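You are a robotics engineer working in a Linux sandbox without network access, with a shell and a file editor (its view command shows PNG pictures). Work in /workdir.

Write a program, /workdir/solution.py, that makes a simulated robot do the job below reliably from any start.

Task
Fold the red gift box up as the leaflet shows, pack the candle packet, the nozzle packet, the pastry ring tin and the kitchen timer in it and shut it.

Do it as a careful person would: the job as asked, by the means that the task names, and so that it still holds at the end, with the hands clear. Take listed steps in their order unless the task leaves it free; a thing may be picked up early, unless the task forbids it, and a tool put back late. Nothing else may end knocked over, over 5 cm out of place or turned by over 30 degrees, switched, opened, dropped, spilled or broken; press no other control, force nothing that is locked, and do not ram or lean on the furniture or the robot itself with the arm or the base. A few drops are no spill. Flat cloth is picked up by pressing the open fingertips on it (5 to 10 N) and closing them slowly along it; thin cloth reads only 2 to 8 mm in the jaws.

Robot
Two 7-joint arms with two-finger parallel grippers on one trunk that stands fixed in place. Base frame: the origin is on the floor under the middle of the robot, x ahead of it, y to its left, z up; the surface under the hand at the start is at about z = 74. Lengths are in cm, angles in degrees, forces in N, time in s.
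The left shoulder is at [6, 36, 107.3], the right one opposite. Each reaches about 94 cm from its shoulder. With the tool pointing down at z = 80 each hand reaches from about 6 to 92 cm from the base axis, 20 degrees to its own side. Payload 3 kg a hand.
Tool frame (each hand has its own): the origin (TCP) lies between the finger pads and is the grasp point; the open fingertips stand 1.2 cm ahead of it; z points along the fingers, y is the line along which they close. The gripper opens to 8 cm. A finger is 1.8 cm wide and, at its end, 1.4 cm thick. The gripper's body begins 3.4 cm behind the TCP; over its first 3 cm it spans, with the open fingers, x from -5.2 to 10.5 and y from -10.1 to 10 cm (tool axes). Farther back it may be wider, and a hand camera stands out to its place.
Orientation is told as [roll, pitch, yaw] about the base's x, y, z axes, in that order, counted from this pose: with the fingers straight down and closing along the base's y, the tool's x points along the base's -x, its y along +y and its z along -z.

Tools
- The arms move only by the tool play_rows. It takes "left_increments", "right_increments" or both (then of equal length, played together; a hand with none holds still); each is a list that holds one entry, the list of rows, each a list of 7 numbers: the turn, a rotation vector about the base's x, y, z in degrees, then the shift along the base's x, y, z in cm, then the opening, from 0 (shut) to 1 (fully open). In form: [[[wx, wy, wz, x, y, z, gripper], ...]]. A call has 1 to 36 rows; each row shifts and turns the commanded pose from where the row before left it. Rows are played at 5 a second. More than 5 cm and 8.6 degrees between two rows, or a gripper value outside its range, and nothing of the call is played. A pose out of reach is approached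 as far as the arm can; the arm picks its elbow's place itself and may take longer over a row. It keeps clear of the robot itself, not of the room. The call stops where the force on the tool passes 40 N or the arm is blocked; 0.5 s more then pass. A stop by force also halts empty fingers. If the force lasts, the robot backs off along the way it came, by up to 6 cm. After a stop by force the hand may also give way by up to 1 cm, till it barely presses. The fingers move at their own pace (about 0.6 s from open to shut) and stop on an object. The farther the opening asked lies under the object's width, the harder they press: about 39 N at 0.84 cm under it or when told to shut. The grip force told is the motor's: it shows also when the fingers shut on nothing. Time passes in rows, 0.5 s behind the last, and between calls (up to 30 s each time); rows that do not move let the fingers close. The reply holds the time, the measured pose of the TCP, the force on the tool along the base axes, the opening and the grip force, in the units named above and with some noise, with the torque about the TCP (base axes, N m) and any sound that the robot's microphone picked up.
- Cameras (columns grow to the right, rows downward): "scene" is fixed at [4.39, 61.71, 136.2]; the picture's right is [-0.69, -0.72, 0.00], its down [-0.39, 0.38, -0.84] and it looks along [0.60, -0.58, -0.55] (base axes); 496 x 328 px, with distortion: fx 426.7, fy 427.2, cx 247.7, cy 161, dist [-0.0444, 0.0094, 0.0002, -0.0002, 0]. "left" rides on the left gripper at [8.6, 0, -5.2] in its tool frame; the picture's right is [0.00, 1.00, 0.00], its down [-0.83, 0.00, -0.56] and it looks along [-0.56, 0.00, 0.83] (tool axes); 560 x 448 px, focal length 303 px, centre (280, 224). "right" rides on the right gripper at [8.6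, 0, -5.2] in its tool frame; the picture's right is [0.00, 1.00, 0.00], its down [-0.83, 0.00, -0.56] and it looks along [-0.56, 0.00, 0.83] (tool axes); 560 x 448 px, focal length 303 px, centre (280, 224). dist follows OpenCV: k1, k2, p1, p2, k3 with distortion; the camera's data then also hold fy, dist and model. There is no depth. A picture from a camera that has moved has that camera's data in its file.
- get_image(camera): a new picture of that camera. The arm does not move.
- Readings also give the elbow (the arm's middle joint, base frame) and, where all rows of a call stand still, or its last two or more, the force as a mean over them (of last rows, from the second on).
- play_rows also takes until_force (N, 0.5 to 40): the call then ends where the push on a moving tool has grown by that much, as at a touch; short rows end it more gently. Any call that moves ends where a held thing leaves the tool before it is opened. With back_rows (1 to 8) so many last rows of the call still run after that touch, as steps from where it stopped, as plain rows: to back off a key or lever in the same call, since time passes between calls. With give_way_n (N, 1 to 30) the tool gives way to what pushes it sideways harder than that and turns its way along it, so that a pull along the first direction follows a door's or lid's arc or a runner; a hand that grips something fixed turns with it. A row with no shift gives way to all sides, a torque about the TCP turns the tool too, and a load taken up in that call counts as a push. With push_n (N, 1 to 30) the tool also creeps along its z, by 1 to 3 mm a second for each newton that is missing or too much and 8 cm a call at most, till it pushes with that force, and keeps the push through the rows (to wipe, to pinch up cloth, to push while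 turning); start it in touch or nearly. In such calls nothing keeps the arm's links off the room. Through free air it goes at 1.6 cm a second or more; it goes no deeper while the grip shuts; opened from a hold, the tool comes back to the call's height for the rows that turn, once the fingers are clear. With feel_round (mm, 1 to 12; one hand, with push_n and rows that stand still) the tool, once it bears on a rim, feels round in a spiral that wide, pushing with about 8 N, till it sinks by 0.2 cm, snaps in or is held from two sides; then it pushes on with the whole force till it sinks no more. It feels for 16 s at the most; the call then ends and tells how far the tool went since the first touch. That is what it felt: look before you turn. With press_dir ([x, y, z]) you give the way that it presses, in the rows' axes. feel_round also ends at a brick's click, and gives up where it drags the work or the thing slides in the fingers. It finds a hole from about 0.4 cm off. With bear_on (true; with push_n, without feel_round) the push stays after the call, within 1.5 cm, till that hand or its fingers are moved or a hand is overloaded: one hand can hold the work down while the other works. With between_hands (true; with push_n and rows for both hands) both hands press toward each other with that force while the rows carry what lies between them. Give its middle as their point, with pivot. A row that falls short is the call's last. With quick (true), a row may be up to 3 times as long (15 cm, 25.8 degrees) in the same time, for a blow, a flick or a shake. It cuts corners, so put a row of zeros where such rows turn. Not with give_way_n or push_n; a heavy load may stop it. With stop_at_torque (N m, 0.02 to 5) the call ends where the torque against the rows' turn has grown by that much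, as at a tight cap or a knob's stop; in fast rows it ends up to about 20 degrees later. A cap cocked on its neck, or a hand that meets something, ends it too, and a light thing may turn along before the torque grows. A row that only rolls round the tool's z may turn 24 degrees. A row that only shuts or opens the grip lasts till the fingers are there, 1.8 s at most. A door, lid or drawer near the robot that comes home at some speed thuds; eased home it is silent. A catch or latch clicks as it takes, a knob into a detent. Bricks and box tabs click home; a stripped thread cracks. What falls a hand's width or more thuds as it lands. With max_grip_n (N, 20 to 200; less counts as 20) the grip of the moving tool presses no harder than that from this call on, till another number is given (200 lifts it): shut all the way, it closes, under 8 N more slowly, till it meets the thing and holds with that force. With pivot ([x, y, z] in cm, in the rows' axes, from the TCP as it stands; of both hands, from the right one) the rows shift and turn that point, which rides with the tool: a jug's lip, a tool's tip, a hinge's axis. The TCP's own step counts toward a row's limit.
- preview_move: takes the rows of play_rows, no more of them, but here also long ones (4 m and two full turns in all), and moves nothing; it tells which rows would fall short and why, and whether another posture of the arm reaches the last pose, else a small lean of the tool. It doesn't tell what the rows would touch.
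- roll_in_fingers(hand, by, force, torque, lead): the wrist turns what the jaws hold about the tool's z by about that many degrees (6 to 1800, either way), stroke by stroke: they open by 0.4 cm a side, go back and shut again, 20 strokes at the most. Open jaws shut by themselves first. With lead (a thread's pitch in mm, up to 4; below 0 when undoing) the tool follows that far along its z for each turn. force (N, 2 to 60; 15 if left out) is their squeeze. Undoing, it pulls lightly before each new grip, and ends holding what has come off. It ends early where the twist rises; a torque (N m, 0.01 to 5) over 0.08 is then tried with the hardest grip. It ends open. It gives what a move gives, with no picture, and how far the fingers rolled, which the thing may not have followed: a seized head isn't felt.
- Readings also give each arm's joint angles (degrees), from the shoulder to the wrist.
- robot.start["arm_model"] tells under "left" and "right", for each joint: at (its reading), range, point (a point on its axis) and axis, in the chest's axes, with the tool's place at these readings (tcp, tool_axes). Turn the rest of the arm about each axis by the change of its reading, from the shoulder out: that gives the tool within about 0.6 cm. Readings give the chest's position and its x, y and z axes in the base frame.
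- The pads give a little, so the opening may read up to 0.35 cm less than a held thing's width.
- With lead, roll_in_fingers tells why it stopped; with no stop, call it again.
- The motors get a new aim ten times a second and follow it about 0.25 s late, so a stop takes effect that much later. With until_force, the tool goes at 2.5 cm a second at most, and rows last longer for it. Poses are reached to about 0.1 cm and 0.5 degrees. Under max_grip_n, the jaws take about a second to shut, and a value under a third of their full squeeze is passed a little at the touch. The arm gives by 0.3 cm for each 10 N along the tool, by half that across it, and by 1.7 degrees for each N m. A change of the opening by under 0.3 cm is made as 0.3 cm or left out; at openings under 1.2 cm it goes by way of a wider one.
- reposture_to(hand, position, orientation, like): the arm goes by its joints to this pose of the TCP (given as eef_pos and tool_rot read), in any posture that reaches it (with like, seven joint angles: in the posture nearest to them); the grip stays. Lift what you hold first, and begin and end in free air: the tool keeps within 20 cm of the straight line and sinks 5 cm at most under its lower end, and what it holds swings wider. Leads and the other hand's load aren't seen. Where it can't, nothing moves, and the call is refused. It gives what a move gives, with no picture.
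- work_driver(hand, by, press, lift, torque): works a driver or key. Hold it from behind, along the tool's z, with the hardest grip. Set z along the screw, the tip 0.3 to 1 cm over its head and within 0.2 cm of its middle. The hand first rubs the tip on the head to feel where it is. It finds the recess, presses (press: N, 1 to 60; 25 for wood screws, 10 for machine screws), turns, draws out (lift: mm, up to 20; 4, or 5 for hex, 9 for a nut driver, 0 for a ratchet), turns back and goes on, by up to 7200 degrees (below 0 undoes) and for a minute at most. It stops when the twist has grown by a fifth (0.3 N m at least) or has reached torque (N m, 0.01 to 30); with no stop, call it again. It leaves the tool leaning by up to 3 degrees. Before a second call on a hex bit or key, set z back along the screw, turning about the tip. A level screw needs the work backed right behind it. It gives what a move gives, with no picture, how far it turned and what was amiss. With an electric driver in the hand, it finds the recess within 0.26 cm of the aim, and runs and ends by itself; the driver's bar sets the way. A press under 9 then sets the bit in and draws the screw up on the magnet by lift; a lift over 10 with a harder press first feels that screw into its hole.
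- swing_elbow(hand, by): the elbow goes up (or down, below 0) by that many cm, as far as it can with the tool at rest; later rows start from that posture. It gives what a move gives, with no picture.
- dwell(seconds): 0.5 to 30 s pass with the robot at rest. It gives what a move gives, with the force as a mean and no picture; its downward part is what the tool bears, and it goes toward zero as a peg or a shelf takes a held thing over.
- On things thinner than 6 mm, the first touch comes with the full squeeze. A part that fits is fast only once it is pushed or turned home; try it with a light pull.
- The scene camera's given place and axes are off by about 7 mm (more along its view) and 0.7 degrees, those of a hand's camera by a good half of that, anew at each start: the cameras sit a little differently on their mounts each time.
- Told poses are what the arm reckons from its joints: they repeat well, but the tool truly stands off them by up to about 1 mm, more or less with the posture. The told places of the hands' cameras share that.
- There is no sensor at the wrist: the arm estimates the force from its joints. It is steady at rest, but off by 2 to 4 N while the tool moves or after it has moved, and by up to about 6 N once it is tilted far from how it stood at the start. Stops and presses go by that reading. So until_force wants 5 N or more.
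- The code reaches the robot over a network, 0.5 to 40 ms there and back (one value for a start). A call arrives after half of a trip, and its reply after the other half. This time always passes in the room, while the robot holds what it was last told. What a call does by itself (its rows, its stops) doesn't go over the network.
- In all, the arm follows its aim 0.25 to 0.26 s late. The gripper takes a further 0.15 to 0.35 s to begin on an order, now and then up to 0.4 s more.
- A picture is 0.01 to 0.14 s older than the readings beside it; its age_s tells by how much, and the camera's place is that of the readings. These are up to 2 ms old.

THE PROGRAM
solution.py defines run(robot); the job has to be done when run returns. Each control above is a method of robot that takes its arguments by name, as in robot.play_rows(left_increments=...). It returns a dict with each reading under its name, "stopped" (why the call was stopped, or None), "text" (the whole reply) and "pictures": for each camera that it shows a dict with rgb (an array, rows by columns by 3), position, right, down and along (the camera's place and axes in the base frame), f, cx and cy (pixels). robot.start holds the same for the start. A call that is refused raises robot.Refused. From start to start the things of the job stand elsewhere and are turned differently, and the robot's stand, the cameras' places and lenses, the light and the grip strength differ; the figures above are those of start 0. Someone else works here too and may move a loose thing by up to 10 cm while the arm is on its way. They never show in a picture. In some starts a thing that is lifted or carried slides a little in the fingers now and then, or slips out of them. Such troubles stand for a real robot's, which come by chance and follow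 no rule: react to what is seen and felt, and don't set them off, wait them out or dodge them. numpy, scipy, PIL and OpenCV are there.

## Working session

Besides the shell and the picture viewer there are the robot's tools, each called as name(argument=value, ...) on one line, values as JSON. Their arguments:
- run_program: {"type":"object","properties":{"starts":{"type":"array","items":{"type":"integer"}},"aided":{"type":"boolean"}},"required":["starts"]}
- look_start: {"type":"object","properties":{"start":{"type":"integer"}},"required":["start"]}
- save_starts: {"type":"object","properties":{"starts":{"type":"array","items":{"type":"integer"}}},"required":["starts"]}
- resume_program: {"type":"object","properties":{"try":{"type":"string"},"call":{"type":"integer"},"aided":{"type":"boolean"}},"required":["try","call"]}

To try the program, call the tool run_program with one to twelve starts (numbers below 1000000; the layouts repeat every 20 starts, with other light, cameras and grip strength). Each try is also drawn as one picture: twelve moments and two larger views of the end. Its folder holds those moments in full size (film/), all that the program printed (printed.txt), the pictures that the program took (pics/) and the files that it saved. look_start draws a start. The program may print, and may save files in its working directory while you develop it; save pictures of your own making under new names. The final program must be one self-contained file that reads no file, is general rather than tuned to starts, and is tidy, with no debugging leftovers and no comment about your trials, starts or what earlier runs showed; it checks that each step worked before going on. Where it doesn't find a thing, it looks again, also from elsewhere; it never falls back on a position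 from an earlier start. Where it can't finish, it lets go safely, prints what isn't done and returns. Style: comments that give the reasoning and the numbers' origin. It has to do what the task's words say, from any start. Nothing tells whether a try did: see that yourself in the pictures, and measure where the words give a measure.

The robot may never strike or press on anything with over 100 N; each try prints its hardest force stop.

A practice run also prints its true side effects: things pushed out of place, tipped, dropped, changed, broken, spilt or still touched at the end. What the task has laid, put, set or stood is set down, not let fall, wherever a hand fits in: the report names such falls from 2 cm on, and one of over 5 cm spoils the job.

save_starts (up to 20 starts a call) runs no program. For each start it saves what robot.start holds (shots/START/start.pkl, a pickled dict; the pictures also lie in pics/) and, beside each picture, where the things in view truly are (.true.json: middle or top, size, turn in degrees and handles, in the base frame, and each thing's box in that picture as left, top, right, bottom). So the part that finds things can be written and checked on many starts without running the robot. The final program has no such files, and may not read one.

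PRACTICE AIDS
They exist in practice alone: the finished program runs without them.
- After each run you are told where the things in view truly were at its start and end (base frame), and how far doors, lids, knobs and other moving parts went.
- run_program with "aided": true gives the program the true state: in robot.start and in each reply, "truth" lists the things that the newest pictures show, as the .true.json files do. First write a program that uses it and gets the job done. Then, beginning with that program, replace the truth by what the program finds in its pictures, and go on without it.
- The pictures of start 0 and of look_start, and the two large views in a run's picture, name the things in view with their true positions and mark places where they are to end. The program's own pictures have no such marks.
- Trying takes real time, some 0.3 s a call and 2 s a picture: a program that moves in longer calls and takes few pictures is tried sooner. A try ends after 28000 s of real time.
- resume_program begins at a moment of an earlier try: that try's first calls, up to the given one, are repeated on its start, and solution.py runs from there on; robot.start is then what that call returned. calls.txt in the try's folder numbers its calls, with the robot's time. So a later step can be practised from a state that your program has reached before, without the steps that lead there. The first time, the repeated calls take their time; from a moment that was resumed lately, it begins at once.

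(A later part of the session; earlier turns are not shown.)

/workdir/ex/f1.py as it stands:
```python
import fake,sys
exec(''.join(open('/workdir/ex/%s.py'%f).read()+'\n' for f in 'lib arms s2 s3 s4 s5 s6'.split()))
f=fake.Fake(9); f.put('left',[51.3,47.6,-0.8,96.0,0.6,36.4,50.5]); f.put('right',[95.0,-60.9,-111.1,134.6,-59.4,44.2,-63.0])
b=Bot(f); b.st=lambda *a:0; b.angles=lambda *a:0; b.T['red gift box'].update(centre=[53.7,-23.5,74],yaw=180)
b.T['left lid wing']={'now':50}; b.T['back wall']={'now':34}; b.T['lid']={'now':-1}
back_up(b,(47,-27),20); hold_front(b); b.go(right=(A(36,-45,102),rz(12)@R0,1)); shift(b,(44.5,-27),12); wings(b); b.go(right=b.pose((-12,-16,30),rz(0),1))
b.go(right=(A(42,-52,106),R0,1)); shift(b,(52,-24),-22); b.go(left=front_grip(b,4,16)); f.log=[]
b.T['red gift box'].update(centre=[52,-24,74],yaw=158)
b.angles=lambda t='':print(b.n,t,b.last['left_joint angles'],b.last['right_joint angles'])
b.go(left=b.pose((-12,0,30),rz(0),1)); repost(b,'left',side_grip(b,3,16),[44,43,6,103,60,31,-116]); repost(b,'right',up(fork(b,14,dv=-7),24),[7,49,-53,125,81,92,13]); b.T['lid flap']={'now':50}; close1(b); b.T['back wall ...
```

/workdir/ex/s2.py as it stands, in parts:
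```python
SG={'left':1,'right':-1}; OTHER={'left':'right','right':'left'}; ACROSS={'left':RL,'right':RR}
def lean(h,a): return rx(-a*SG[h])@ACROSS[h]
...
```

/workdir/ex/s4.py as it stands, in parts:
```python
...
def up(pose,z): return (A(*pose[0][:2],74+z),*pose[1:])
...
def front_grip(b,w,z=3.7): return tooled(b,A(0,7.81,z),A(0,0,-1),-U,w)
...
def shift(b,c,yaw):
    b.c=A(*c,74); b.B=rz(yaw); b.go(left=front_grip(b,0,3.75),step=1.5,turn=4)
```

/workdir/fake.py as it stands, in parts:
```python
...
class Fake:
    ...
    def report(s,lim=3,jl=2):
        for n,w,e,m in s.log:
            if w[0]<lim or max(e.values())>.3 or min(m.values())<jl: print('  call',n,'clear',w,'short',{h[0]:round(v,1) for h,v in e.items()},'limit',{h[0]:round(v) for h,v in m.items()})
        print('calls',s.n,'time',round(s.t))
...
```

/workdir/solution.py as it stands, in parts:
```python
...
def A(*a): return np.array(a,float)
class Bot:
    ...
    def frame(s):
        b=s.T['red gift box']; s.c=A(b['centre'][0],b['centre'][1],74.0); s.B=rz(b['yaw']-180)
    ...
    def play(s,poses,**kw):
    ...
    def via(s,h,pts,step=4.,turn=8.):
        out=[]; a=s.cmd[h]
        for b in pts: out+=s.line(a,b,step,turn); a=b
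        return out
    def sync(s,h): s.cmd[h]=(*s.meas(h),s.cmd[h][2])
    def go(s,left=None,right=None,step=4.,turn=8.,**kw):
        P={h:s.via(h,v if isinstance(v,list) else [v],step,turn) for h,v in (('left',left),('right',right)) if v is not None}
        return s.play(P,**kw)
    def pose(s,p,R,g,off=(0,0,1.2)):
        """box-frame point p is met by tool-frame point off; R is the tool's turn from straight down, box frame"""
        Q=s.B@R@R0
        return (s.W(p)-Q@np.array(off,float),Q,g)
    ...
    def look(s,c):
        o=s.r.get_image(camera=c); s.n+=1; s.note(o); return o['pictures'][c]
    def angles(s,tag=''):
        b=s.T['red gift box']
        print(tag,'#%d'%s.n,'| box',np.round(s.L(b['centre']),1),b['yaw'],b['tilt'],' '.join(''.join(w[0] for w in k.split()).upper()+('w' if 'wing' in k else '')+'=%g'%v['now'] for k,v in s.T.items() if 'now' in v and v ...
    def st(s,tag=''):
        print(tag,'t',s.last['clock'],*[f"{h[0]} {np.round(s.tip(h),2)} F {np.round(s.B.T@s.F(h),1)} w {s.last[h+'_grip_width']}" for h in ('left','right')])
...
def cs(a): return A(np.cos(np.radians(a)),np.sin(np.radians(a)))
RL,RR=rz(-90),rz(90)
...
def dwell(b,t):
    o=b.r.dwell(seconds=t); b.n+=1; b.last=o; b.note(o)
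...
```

resume_program(try="045_start9", call=171, aided=true)

```text
start 9: the program ran to its end; ended at 418 s after 22 calls; force stops 0; side effects: gift lid is still touched; picture: runs/051_start9/film.png
truly, at the start (base frame, cm): red gift box middle [51.3, -20.3, 74.1], turned 175.0 degrees; candle packet middle [52.9, 28.6, 75.4], turned -85.0 degrees; red gift box inside top [51.3, -20.5, 74.3], turned 175.0 degrees; nozzle packet middle [46.8, 14.3, 75.4], turned -80.0 degrees; pastry ring tin middle [45.2, 27.7, 75.4], turned -173.0 degrees; kitchen timer middle [54.5, 15.2, 75.4], turned -173.0 degrees; white goods tray middle [50.0, 21.2, 74.6], turned -173.0 degrees; red gift box right side middle [41.2, -19.4, 74.1], turned to -0.0 degrees (shut 90.0, open 0.0); red gift box back wall middle [50.4, -30.9, 74.1], turned to -0.0 degrees (shut 90.0, open 0.0); red gift box left side middle [61.4, -21.2, 74.1], turned to -0.0 degrees (shut 90.0, open 0.0); red gift box front wall middle [52.2, -9.7, 74.1], turned to -0.0 degrees (shut 90.0, open 0.0); red gift box right back ear middle [40.3, -30.0, 74.1], turned to 0.0 degrees (shut 90.0, open 0.0); red gift box wall top middle [52.5, -6.9, 74.1], turned to -0.0 degrees (shut 90.0, open 0.0); red gift box right front ear middle [42.2, -8.7, 74.1], turned to -0.0 degrees (shut 90.0, open 0.0); red gift box left back ear middle [60.5, -31.7, 74.1], turned to 0.0 degrees (shut 90.0, open 0.0); red gift box left front ear middle [62.3, -10.5, 74.1], turned to -0.0 degrees (shut 90.0, open 0.0)
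truly, at the end (base frame, cm): red gift box middle [54.3, -10.2, 74.2], turned -168.0 degrees; candle packet middle [52.9, 28.6, 75.4], turned -85.0 degrees; kitchen timer middle [54.5, 15.2, 75.4], turned -173.0 degrees; red gift box lid middle [56.3, -19.8, 85.9], turned to 40.2 degrees (shut 90.0, open 0.0); red gift box lid flap middle [55.7, -17.0, 94.3], turned to 56.9 degrees (shut 90.0, open 0.0); red gift box left lid wing middle [64.0, -16.5, 86.0], turned to 57.6 degrees (shut 90.0, open 0.0); red gift box right lid wing middle [47.9, -19.8, 86.0], turned to 57.3 degrees (shut 90.0, open 0.0); red gift box right side middle [46.8, -11.7, 76.6], turned to 89.5 degrees (shut 90.0, open 0.0); red gift box left back ear middle [60.8, -17.0, 76.6], turned to 86.9 degrees (shut 90.0, open 0.0); red gift box right back ear middle [51.1, -18.9, 76.6], turned to 89.6 degrees (shut 90.0, open 0.0); red gift box back wall middle [56.2, -19.5, 76.2], turned to 57.5 degrees (shut 90.0, open 0.0); red gift box left side middle [61.9, -8.7, 76.6], turned to 88.9 degrees (shut 90.0, open 0.0); red gift box wall top middle [52.8, -2.5, 79.1], turned to 83.1 degrees (shut 90.0, open 0.0); red gift box inner wall middle [52.9, -2.9, 76.7], turned to 96.0 degrees (shut 90.0, open 0.0); red gift box front wall middle [52.7, -2.2, 76.6], turned to 89.5 degrees (shut 90.0, open 0.0); red gift box leaflet middle [87.2, -13.3, 87.3], turned -92.0 degrees
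truly, parts that move: red gift box right side turns from 90 (shut) to 0 (open) degrees: -0 at the start, -0 to 89.5 on the way, 89.5 at the end; red gift box back wall turns from 90 (shut) to 0 (open) degrees: -0 at the start, -0 to 90.5 on the way, 57.5 at the end; red gift box left side turns from 90 (shut) to 0 (open) degrees: -0 at the start, -0 to 88.9 on the way, 88.9 at the end; red gift box front wall turns from 90 (shut) to 0 (open) degrees: -0 at the start, -0 to 89.6 on the way, 89.5 at the end; red gift box right back ear turns from 90 (shut) to 0 (open) degrees: 0 at the start, 0 to 90 on the way, 89.6 at the end; red gift box wall top turns from 90 (shut) to 0 (open) degrees: -0 at the start, -0 to 83.6 on the way, 83.1 at the end; red gift box right front ear turns from 90 (shut) to 0 (open) degrees: -0 at the start, -0 to 89.6 on the way, 89.6 at the end; red gift box left back ear turns from 90 (shut) to 0 (open) degrees: 0 at the start, 0 to 90 on the way, 86.9 at the end
8.9 RS=89.5 LF=52.1 RBE=90 LBE=90 BW=90.5 LLWw=49.9 L=32.9 RLWw=50
 t 395.2 l [-7.63  3.53  3.18] F [ 1.9 -1.5 -1.7] w 0.3 r [ 7.28  0.4  15.96] F [-0.9 -0.9  2.7] w 7.99
on flap #10 | box [0.1 0.1 0.2] 158.0 0 WT=83.1 IW=96 FW=89.5 LS=88.9 RS=89.5 LF=52.1 RBE=90 LBE=90 BW=90.5 LLWw=49.9 L=33.8 RLWw=50
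 t 398.0 l [-7.66  5.82  6.5 ] F [ 1.8 -0.8 -1.5] w 3.0 r [ 7.25  0.46 16.01] F [-1.   0.1  2.8] w 7.99
let go #12 | box [0.1 0.1 0.2] 158.0 0 WT=83.1 IW=96 FW=89.5 LS=88.9 RS=89.5 LF=53.3 RBE=90 LBE=90 BW=90.5 LLWw=49.9 L=33.5 RLWw=50
 t 401.7 l [-11.54   0.12  12.62] F [ 2.3 -1.   0.8] w 0.0 r [ 7.27  0.44 16.02] F [-2.2 -1.4  2.7] w 7.99
beside #13 | box [0.1 0.1 0.2] 158.0 0 WT=83.1 IW=96 FW=89.5 LS=88.9 RS=89.5 LF=54.1 RBE=90 LBE=90 BW=90.5 LLWw=49.9 L=33.4 RLWw=50
 t 403.9 l [-9.42 -0.01 12.48] F [-0.8 -2.1  0. ] w 0.0 r [ 5.14  0.44 16.01] F [-0.4 -0.8  1.8] w 7.99
half #14 | box [0.2 0.6 0.1] 163.0 0 WT=83.1 IW=96 FW=89.5 LS=88.9 RS=89.5 LF=56.4 RBE=90 LBE=90 BW=90.5 LLWw=57.8 L=33.1 RLWw=65.6
 t 405.4 l [-7.93  0.04 12.46] F [ 0.6 -1.2  1.2] w 0.0 r [ 3.58  0.47 16.  ] F [-1.1 -0.3  1.7] w 7.99
squeezed #15 | box [0.2 6.8 0.2] -176.0 0 WT=83.1 IW=96 FW=89.5 LS=88.9 RS=89.5 LF=56.4 RBE=89.8 LBE=89.1 BW=83.3 LLWw=57.6 L=25.6 RLWw=61.7
 t 407.5 l [-7.98  1.76 10.  ] F [ 0.7 -2.6  2.4] w 0.0 r [ 3.64  3.05 13.69] F [-0.3 -1.1  6.2] w 7.99
S 138 #16 | box [-3.  12.5  0.2] -164.0 0 WT=83.1 IW=96 FW=89.5 LS=88.9 RS=89.5 LF=56.9 RBE=89.7 LBE=87.4 BW=62.9 LLWw=57.6 L=40.5 RLWw=57.9
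 t 409.6 l [-8.01  2.65  7.91] F [ 2.1 -2.6  1.6] w 0.0 r [ 3.62  4.5  11.5 ] F [-1.8 -0.2  5.1] w 7.99
S 148 #17 | box [-2.8 13.   0.2] -166.0 0 WT=83.1 IW=96 FW=89.5 LS=88.9 RS=89.5 LF=56.9 RBE=89.7 LBE=85.3 BW=42.6 LLWw=57.6 L=73.8 RLWw=59.1
 t 411.5 l [-10.36   2.63   8.03] F [ 3.  -1.2  0.2] w 0.0 r [ 6.03  4.45 11.4 ] F [-1.6 -0.8  3. ] w 7.99
wings free #18 | box [-2.7 13.3  0.1] -168.0 0 WT=83.1 IW=96 FW=89.5 LS=88.9 RS=89.5 LF=56.9 RBE=89.6 LBE=86.9 BW=57.1 LLWw=57.6 L=48.7 RLWw=57.3
 t 413.6 l [-14.88   2.    10.58] F [ 2.  -2.   0.8] w 0.0 r [ 6.    4.44 16.38] F [-0.1 -1.8  1.3] w 7.99
lifted #19 | box [-3.1 13.7  0.1] -168.0 0 WT=83.1 IW=96 FW=89.5 LS=88.9 RS=89.5 LF=56.9 RBE=89.6 LBE=86.9 BW=57.6 LLWw=57.6 L=40.2 RLWw=57.3
 t 418.1 l [-14.88   2.    10.58] F [ 1.4 -0.4  0.6] w 0.0 r [ 6.    4.43 16.36] F [-0.5 -1.5  1.9] w 7.99
later #20 | box [-3.1 13.7  0.1] -168.0 0 WT=83.1 IW=96 FW=89.5 LS=88.9 RS=89.5 LF=56.9 RBE=89.6 LBE=86.9 BW=57.5 LLWw=57.6 L=40.2 RLWw=57.3
```

```bash
cd /workdir
cat > ex/s7.py <<'EOF'
def root(b,g,dz=0,lam=30):
    c,s=cs(g); return b.pose((0,-8.15-6.9*c+.6*s,.15+6.9*s+.6*c+dz),lean('left',lam),1)
def crease(b,h,s,hinge,L,v,a0,over,back=86):
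    R=lean(h,0); r0=L-.8
    P=lambda r,z,k=1:b.pose((s*(hinge+r),v,z),R,1,(0,4*s*SG[h]*k,1.2))
    def at(a):
        c,n=cs(a); return P(L*c+.15*n,.15+L*n-.9) if a<=85 else P(r0*c+.15*n,.15+r0*n-.15*c)
    z0=L*cs(a0)[1]-.75
    b.go(**{h:[P(L+.7,8),P(L+.7,z0)]},step=3); b.sync(h)
    b.play({h:b.via(h,[at(a0)],step=.5)+[at(a) for a in np.linspace(a0,90,8)]+[at(a) for a in np.linspace(90,over,14)[1:]]}); dwell(b,5); b.st(); b.angles('over %d'%over)
    b.play({h:[at(a) for a in np.linspace(over,80,9)[1:]]}); b.go(**{h:P(3,r0)},step=1); b.angles('rest')
    x=L*cs(back)[0]-.15; b.go(**{h:P(x-2,r0,-1)},step=2); b.go(**{h:[P(x,L-.6,-1),P(x,L-.6,-1),P(x-2,L-.6,-1),P(x-2,8,-1)]},step=.7); b.angles('set')
def stand_wings(b):
    def pr(t): b.st(); b.angles(t)
    b.play({'left':[front_grip(b,4)]*4}); b.go(left=front_grip(b,4,12)); b.frame()
    b.go(left=[up(root(b,55),14),root(b,55)]); b.sync('left')
    b.go(left=[root(b,g) for g in np.linspace(55,3,14)]); pr('low'); b.go(left=root(b,0,-.8),step=.3,until_force=8); b.sync('left')
    b.play({'left':[b.cmd['left']]*6},push_n=24,bear_on=True,press_dir=[0,0,-1]); pr('held')
    b.go(right=b.pose((0,-26,14),RR,1))
    crease(b,'right',1,7.18,4.02,-23.6,45,165); crease(b,'right',-1,7.18,4.02,-23.6,45,165)
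    b.go(right=b.pose((0,-30,24),RR,1)); p,R,g=b.cmd['left']; b.go(left=(p+A(0,0,2),R,g),step=2.5); b.sync('left'); b.go(left=[root(b,55),up(root(b,55),16)],step=1); pr('released')
    b.go(left=[b.pose((0,2,16),RL,0),b.pose((0,2,2),RL,0),b.pose((0,2,12),RL,0)],step=2); pr('flat')
EOF
cat > ex/r2.py <<'EOF'
def run(robot):
    b=Bot(robot); b.frame(); b.cmd['left']=(*b.cmd['left'][:2],0); shift(b,(44.5,-22),14); b.look('right'); stand_wings(b); b.look('right')
EOF
sed -n '160,168p' runs/044_start9/calls.txt; tail -3 runs/044_start9/printed.txt | cut -c1-200; tail -5 runs/044_start9/solution.py | cut -c1-300
cat > ex/f2.py <<'EOF'
exec(open('/workdir/ex/f1.py').read().split("b.go(right=(A(42,-52")[0].replace('s6','s6 s7'))
f.log=[]; b.T['red gift box'].update(centre=[44.5,-22,74],yaw=194)
b.angles=lambda t='':print(b.n,t,b.last['left_joint angles'],b.last['right_joint angles'])
shift(b,(44.5,-22),14); stand_wings(b); f.report(6,15)
EOF
python ex/f2.py | tail -32 | cut -c1-200; sh mk.sh ex/s2.py ex/s3.py ex/s4.py ex/s5.py ex/s6.py ex/s7.py ex/r2.py
```

```text
160 345.8 s play_rows
161 350.8 s play_rows
162 355.2 s dwell
163 357.8 s play_rows
164 359.5 s play_rows
165 360.8 s play_rows
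166 362.3 s play_rows
167 362.3 s get_image
 t 360.8 l [-0.04  7.82  2.52] F [-0.5 -2.9  1. ] w 0.96 r [ -0.08 -26.24  18.65] F [-0.1 -0.3  0.7] w 3.99
plap rest #27 | box [-0.  -0.1  0.2] -168.0 0 IW=97 FW=89.6 WT=83.5 RFE=89.6 RS=89 LS=88.9 RBE=88.9 LBE=83.7 BW=33.1 RLWw=50 LF=50.3 L=-0.6 LLWw=49.9
 #29 | box [0.  0.  0.2] -168.0 0 IW=97 FW=89.6 WT=83.5 RFE=89.6 RS=89 LS=88.9 RBE=88.9 LBE=83.7 BW=33.2 RLWw=50 LF=50.3 L=-0.7 LLWw=49.9
    b.go(right=b.pose((0,-22,30),rz(0),.5)); b.go(left=[up(front_grip(b,4),22),front_grip(b,4,9),front_grip(b,4)],step=3); b.sync('left'); b.play({'left':[front_grip(b,0)]*3})
def shift(b,c,yaw):
    b.c=A(*c,74); b.B=rz(yaw); b.go(left=front_grip(b,0,3.75),step=1.5,turn=4)
def run(robot):
    b=Bot(robot); b.cmd['left']=(*b.cmd['left'][:2],0); b.go(right=(A(36,-45,102),rz(12)@R0,1)); shift(b,(44.5,-27),12); b.look('right'); b.angles('held'); wings(b); b.go(right=b.pose((-12,-16,30),rz(0),1)); b.look('right'); b.angles()
56 rest [42.9, 74.5, 24.2, 62.5, -24.9, 19.2, -10.1] [25.8, 30.1, -29.7, 132.5, 35.8, 25.1, -137.7]
58 set [42.9, 74.5, 24.2, 62.5, -24.9, 19.2, -10.1] [30.2, 26.8, -35.3, 128.6, 29.1, 32.4, -131.3]
  CLEAR 59 (0.6, 6, 5)
  CLEAR 60 (-0.9, 6, 5)
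61 over 165 [42.9, 74.5, 24.2, 62.5, -24.9, 19.2, -10.1] [23.5, 28.1, -27.2, 141.5, 44.1, 18.0, -147.6]
  CLEAR 62 (0.2, 6, 5)
  CLEAR 63 (0.7, 6, 5)
63 rest [42.9, 74.5, 24.2, 62.5, -24.9, 19.2, -10.1] [24.8, 19.4, -30.9, 152.4, 42.6, 14.6, -150.3]
  CLEAR 64 (1.8, 6, 5)
65 set [42.9, 74.5, 24.2, 62.5, -24.9, 19.2, -10.1] [41.6, 4.6, -55.9, 161.3, 13.5, 16.5, -131.1]
68 released [34.7, 50.6, 28.8, 85.2, -23.6, 21.7, -7.4] [43.9, -10.9, -61.6, 137.0, -12.7, 48.9, -112.9]
69 flat [32.3, 39.6, 27.4, 96.3, -22.6, 49.6, -6.8] [43.9, -10.9, -61.6, 137.0, -12.7, 48.9, -112.9]
  call 44 clear (15.8, 6, 8) short {'l': np.float64(0.0)} limit {'l': 47, 'r': 15}
  call 45 clear (19.0, 6, 8) short {'l': np.float64(0.0)} limit {'l': 48, 'r': 15}
  call 46 clear (17.5, 6, 8) short {'l': np.float64(0.0)} limit {'l': 48, 'r': 15}
  call 47 clear (11.7, 6, 8) short {'l': np.float64(0.0)} limit {'l': 39, 'r': 15}
  call 48 clear (13.7, 6, 8) short {'l': np.float64(0.0)} limit {'l': 26, 'r': 15}
  call 49 clear (15.0, 6, 8) short {'l': np.float64(0.0)} limit {'l': 24, 'r': 15}
  call 50 clear (15.4, 6, 8) short {'l': np.float64(0.0)} limit {'l': 24, 'r': 15}
  call 52 clear (2.2, 6, 5) short {'r': np.float64(0.0)} limit {'l': 24, 'r': 32}
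  call 53 clear (-1.0, 6, 5) short {'r': np.float64(0.0)} limit {'l': 24, 'r': 33}
  call 55 clear (-0.7, 6, 5) short {'r': np.float64(0.0)} limit {'l': 24, 'r': 33}
  call 56 clear (1.1, 6, 5) short {'r': np.float64(0.0)} limit {'l': 24, 'r': 39}
  call 57 clear (2.5, 6, 5) short {'r': np.float64(0.0)} limit {'l': 24, 'r': 44}
  call 58 clear (3.4, 6, 5) short {'r': np.float64(0.0)} limit {'l': 24, 'r': 45}
  call 59 clear (0.6, 6, 5) short {'r': np.float64(0.0)} limit {'l': 24, 'r': 15}
  call 60 clear (-0.9, 6, 5) short {'r': np.float64(0.0)} limit {'l': 24, 'r': 21}
  call 62 clear (-0.8, 6, 5) short {'r': np.float64(0.0)} limit {'l': 24, 'r': 25}
  call 63 clear (0.3, 6, 5) short {'r': np.float64(0.0)} limit {'l': 24, 'r': 22}
  call 64 clear (1.2, 6, 5) short {'r': np.float64(0.0)} limit {'l': 24, 'r': 17}
  call 65 clear (2.0, 6, 5) short {'r': np.float64(0.0)} limit {'l': 24, 'r': 13}
calls 69 time 165
```

```bash
cd /workdir && ls && cat mk.sh && cat ex/lib.py && cat ex/arms.py
```

```text
ex
fake.py
lay.py
mk.sh
mont.py
pics
runs
scan.py
shots
solution.py
start0
t.py
tools.py
v
cat ex/lib.py ex/arms.py "$@" > solution.py
import time
import numpy as np, cv2
from scipy.spatial.transform import Rotation as Rot, Slerp
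R0=np.diag([-1.,1,-1])
def rx(a): return Rot.from_euler('x',a,degrees=True).as_matrix()
def ry(a): return Rot.from_euler('y',a,degrees=True).as_matrix()
def rz(a): return Rot.from_euler('z',a,degrees=True).as_matrix()
def A(*a): return np.array(a,float)
class Bot:
    def __init__(s,robot):
        s.r=robot; s.last=robot.start; s.cmd={}; s.T={}; s.n=0
        for h in ('left','right'):
            p,R=s.meas(h); s.cmd[h]=(p,R,min(1,s.last[h+'_grip_width']/8))
        s.note(robot.start)
    def note(s,o):
        t=o.get('truth')
        if t:
            if isinstance(t,dict): t=t.get('things',t)
            for x in t: s.T[x['name'].replace('red gift box ','')]=dict(x,n=s.n)
    def meas(s,h):
        o=s.last
        return np.array(o[h+'_eef_pos'],float), Rot.from_euler('xyz',o[h+'_tool_rot'],degrees=True).as_matrix()@R0
    def F(s,h): return np.array(s.last[h+'_ft_force'])
    def frame(s):
        b=s.T['red gift box']; s.c=A(b['centre'][0],b['centre'][1],74.0); s.B=rz(b['yaw']-180)
    def W(s,p): return s.c+s.B@np.array(p,float)
    def L(s,p): return s.B.T@(np.array(p,float)-s.c)
    def rows(s,h,poses):
        p,R,g=s.cmd[h]; out=[]
        for q,Q,g in poses:
            out.append([*Rot.from_matrix(Q@R.T).as_rotvec(degrees=True),*(q-p),float(np.clip(g,0,1))]); p,R=q,Q
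        return [[float(x) for x in r] for r in out]
    def play(s,poses,**kw):
        n=max(len(v) for v in poses.values())
        poses={h:list(v)+[v[-1]]*(n-len(v)) for h,v in poses.items()}
        for i in range(0,n,36):
            a={h+'_increments':[s.rows(h,v[i:i+36])] for h,v in poses.items()}
            o=s.r.play_rows(**a,**kw); s.n+=1; s.last=o; s.note(o)
            cl=clearance(o)
            if cl[0]<2.5: print('  CLEAR',s.n,cl)
            for h,v in poses.items():
                s.cmd[h]=v[i:i+36][-1]
                err=np.linalg.norm(s.meas(h)[0]-s.cmd[h][0])
                extra=[l for l in o['text'].split('\n') if not l.startswith(('left_','right_','clock','chest','left joints','right joints')) and 'as much as' not in l and 'stops so far' not in l]
                if any(extra) and h==list(poses)[0]: print('  NOTE',s.n,h,round(err,2),' | '.join(extra)[:200])
                if o['stopped'] or 'push_n' in kw or err>1.6: s.cmd[h]=(*s.meas(h),s.cmd[h][2])
            if o['stopped']:
                if 'until_force' not in kw and ABORT: s.st('STOP'); s.angles(); raise SystemExit
                break
        return o
    def line(s,a,b,step=4.,turn=8.):
        ang=np.degrees(Rot.from_matrix(b[1]@a[1].T).magnitude())
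        n=int(max(1,np.ceil(np.linalg.norm(b[0]-a[0])/step),np.ceil(ang/turn)))
        sl=Slerp([0,1],Rot.from_matrix([a[1],b[1]]))
        return [(a[0]+(b[0]-a[0])*k/n,sl(k/n).as_matrix(),a[2]+(b[2]-a[2])*k/n) for k in range(1,n+1)]
    def via(s,h,pts,step=4.,turn=8.):
        out=[]; a=s.cmd[h]
        for b in pts: out+=s.line(a,b,step,turn); a=b
        return out
    def sync(s,h): s.cmd[h]=(*s.meas(h),s.cmd[h][2])
    def go(s,left=None,right=None,step=4.,turn=8.,**kw):
        P={h:s.via(h,v if isinstance(v,list) else [v],step,turn) for h,v in (('left',left),('right',right)) if v is not None}
        return s.play(P,**kw)
    def pose(s,p,R,g,off=(0,0,1.2)):
        """box-frame point p is met by tool-frame point off; R is the tool's turn from straight down, box frame"""
        Q=s.B@R@R0
        return (s.W(p)-Q@np.array(off,float),Q,g)
    def tip(s,h,off=(0,0,1.2)):
        p,R=s.meas(h); return s.L(p+R@np.array(off,float))
    def look(s,c):
        o=s.r.get_image(camera=c); s.n+=1; s.note(o); return o['pictures'][c]
    def angles(s,tag=''):
        b=s.T['red gift box']
        print(tag,'#%d'%s.n,'| box',np.round(s.L(b['centre']),1),b['yaw'],b['tilt'],' '.join(''.join(w[0] for w in k.split()).upper()+('w' if 'wing' in k else '')+'=%g'%v['now'] for k,v in s.T.items() if 'now' in v and v['n']==s.n and abs(v['now'])>0.4))
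    def st(s,tag=''):
        print(tag,'t',s.last['clock'],*[f"{h[0]} {np.round(s.tip(h),2)} F {np.round(s.B.T@s.F(h),1)} w {s.last[h+'_grip_width']}" for h in ('left','right')])
ABORT=True
np.set_printoptions(precision=2,suppress=True,linewidth=200)
def survey(b):
    b.go(left=b.pose((-6,14,28),rz(0),1),right=b.pose((-6,-16,28),rz(0),1))
    b.look('left'); b.look('right'); print(len([k for k,v in b.T.items() if v['n']==b.n and 'now' in v]),'hinges')
def hold(b,h,p,R,g,N=24):
    b.go(**{h:b.pose((p[0],p[1],1.4),R,g)},step=3); b.sync(h)
    b.go(**{h:b.pose((p[0],p[1],-.5),R,g)},step=.3,until_force=6); b.sync(h)
    b.play({h:[b.cmd[h]]*6},push_n=N,bear_on=True,press_dir=[0,0,-1])

def cs(a): return A(np.cos(np.radians(a)),np.sin(np.radians(a)))
RL,RR=rz(-90),rz(90)
def release(b,h,z=9):
    t=b.tip(h); p,R,g=b.cmd[h]
    b.go(**{h:[(p+A(0,0,2),R,g)]},step=2.5); b.sync(h); p,R,g=b.cmd[h]; t=b.tip(h)
    b.go(**{h:(p+A(0,0,z-t[2]),R,g)},step=2.5)
def dwell(b,t):
    o=b.r.dwell(seconds=t); b.n+=1; b.last=o; b.note(o)
def yawof(R): return np.degrees(np.arctan2(R[1,1],R[0,1]))
def grab(b,h):
    p,R=b.meas(h); b.anchor=(h,b.L(p),yawof(R)-yawof(b.B))
def track(b):
    h,q,a=b.anchor; p,R=b.meas(h)
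    b.B=rz(yawof(R)-a-90); c=p-b.B@q; b.c=A(c[0],c[1],74.)

def drag(b,h,c,yaw):
    hh,q,a=b.anchor; p,R,g=b.cmd[h]
    D=rz(yaw)@b.B.T; goal=A(c[0],c[1],74)+rz(yaw)@q; goal[2]=p[2]
    b.go(**{h:(goal,D@R,g)},step=1,turn=3,push_n=18)
    b.play({h:[b.cmd[h]]*5},push_n=20,bear_on=True); track(b); b.angles('dragged')
def _dh(a,d,al,q):
    ca,sa,c,s=np.cos(al),np.sin(al),np.cos(q),np.sin(q)
    return np.array([[c,-s,0,a],[s*ca,c*ca,-sa,-d*sa],[s*sa,c*sa,ca,d*ca],[0,0,0,1]])
_H=np.pi/2
_DH=[(0,33.3,0),(0,0,-_H),(0,31.6,_H),(8.25,0,_H),(-8.25,38.4,-_H),(0,0,_H),(8.8,0,_H)]
_SP={0:[(0,0,0,6),(0,-7,0,6),(0,0,-12,6),(0,0,-18,6)],1:[(0,0,7,6),(0,-6,0,6),(0,-12,0,6),(0,-17,0,6)],2:[(0,0,-12,6),(0,0,-6,6),(8.25,0,0,5.7),(8.25,5.5,0,5.7),(4,3,-2,5.7)],
3:[(0,0,0,5.7),(0,0,5.5,5.7),(-8.25,6,0,5.7),(-8.25,10,0,5.7),(-4,3,3,5.7)],
4:[(0,0,-22,5.7),(0,3,-19,5.3),(0,6,-15,4.3),(0,8,-10,3.8),(0,8.5,-5,4.2),(0,8,0,5.2),(0,5,0,5.2)],
5:[(0,0,0,5),(0,0,2,5),(8.8,0,0,4.7),(8.8,4,0,4.6),(8.8,-3,0,4.6),(4.4,1.5,0,5)],
6:[(0,0,7.5,4.6),(4.3,4.3,8,3.2)]}
def spheres(o,h):
    a=np.radians(o[h+'_joint angles'])*[-1,1,-1,1,-1,1,-1]; q=[-a[0],a[1],-a[2],-a[3],-a[4],np.pi-a[5],np.pi/4-a[6]]
    T=np.diag([1.,-1 if h=='left' else 1,1,1]); T[:3,3]=(6,36 if h=='left' else -36,74); out=[]
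    for i,(x,d,al) in enumerate(_DH):
        T=T@_dh(x,d,al,q[i])
        for s in _SP.get(i,[]): out.append([*(T@[*s[:3],1])[:3],s[3],i+1])
    p=np.array(o[h+'_eef_pos']); R=Rot.from_euler('xyz',o[h+'_tool_rot'],degrees=True).as_matrix()@R0
    for y in np.linspace(-7.6,7.6,6):
        for z in (-5.8,-8.5): out.append([*(p+R@[0,y,z]),2.5,8])
    out+= [[*(p+R@[9,0,-6.5]),2.2,9],[*(p+R@[5,0,-8]),2,9],[*(p+R@[-3.8,0,-5.4]),2,11],[*(p+R@[-3.8,0,-7.3]),2,11],[*p,1.5,10]]
    return np.array(out),(T@[0,0,21.04,1])[:3]-p
def clearance(o):
    a,_=spheres(o,'left'); c,_=spheres(o,'right')
    d=np.linalg.norm(a[:,None,:3]-c[None,:,:3],axis=2)-a[:,None,3]-c[None,:,3]
    i,j=np.unravel_index(d.argmin(),d.shape); return round(float(d.min()),1),int(a[i,4]),int(c[j,4])
```

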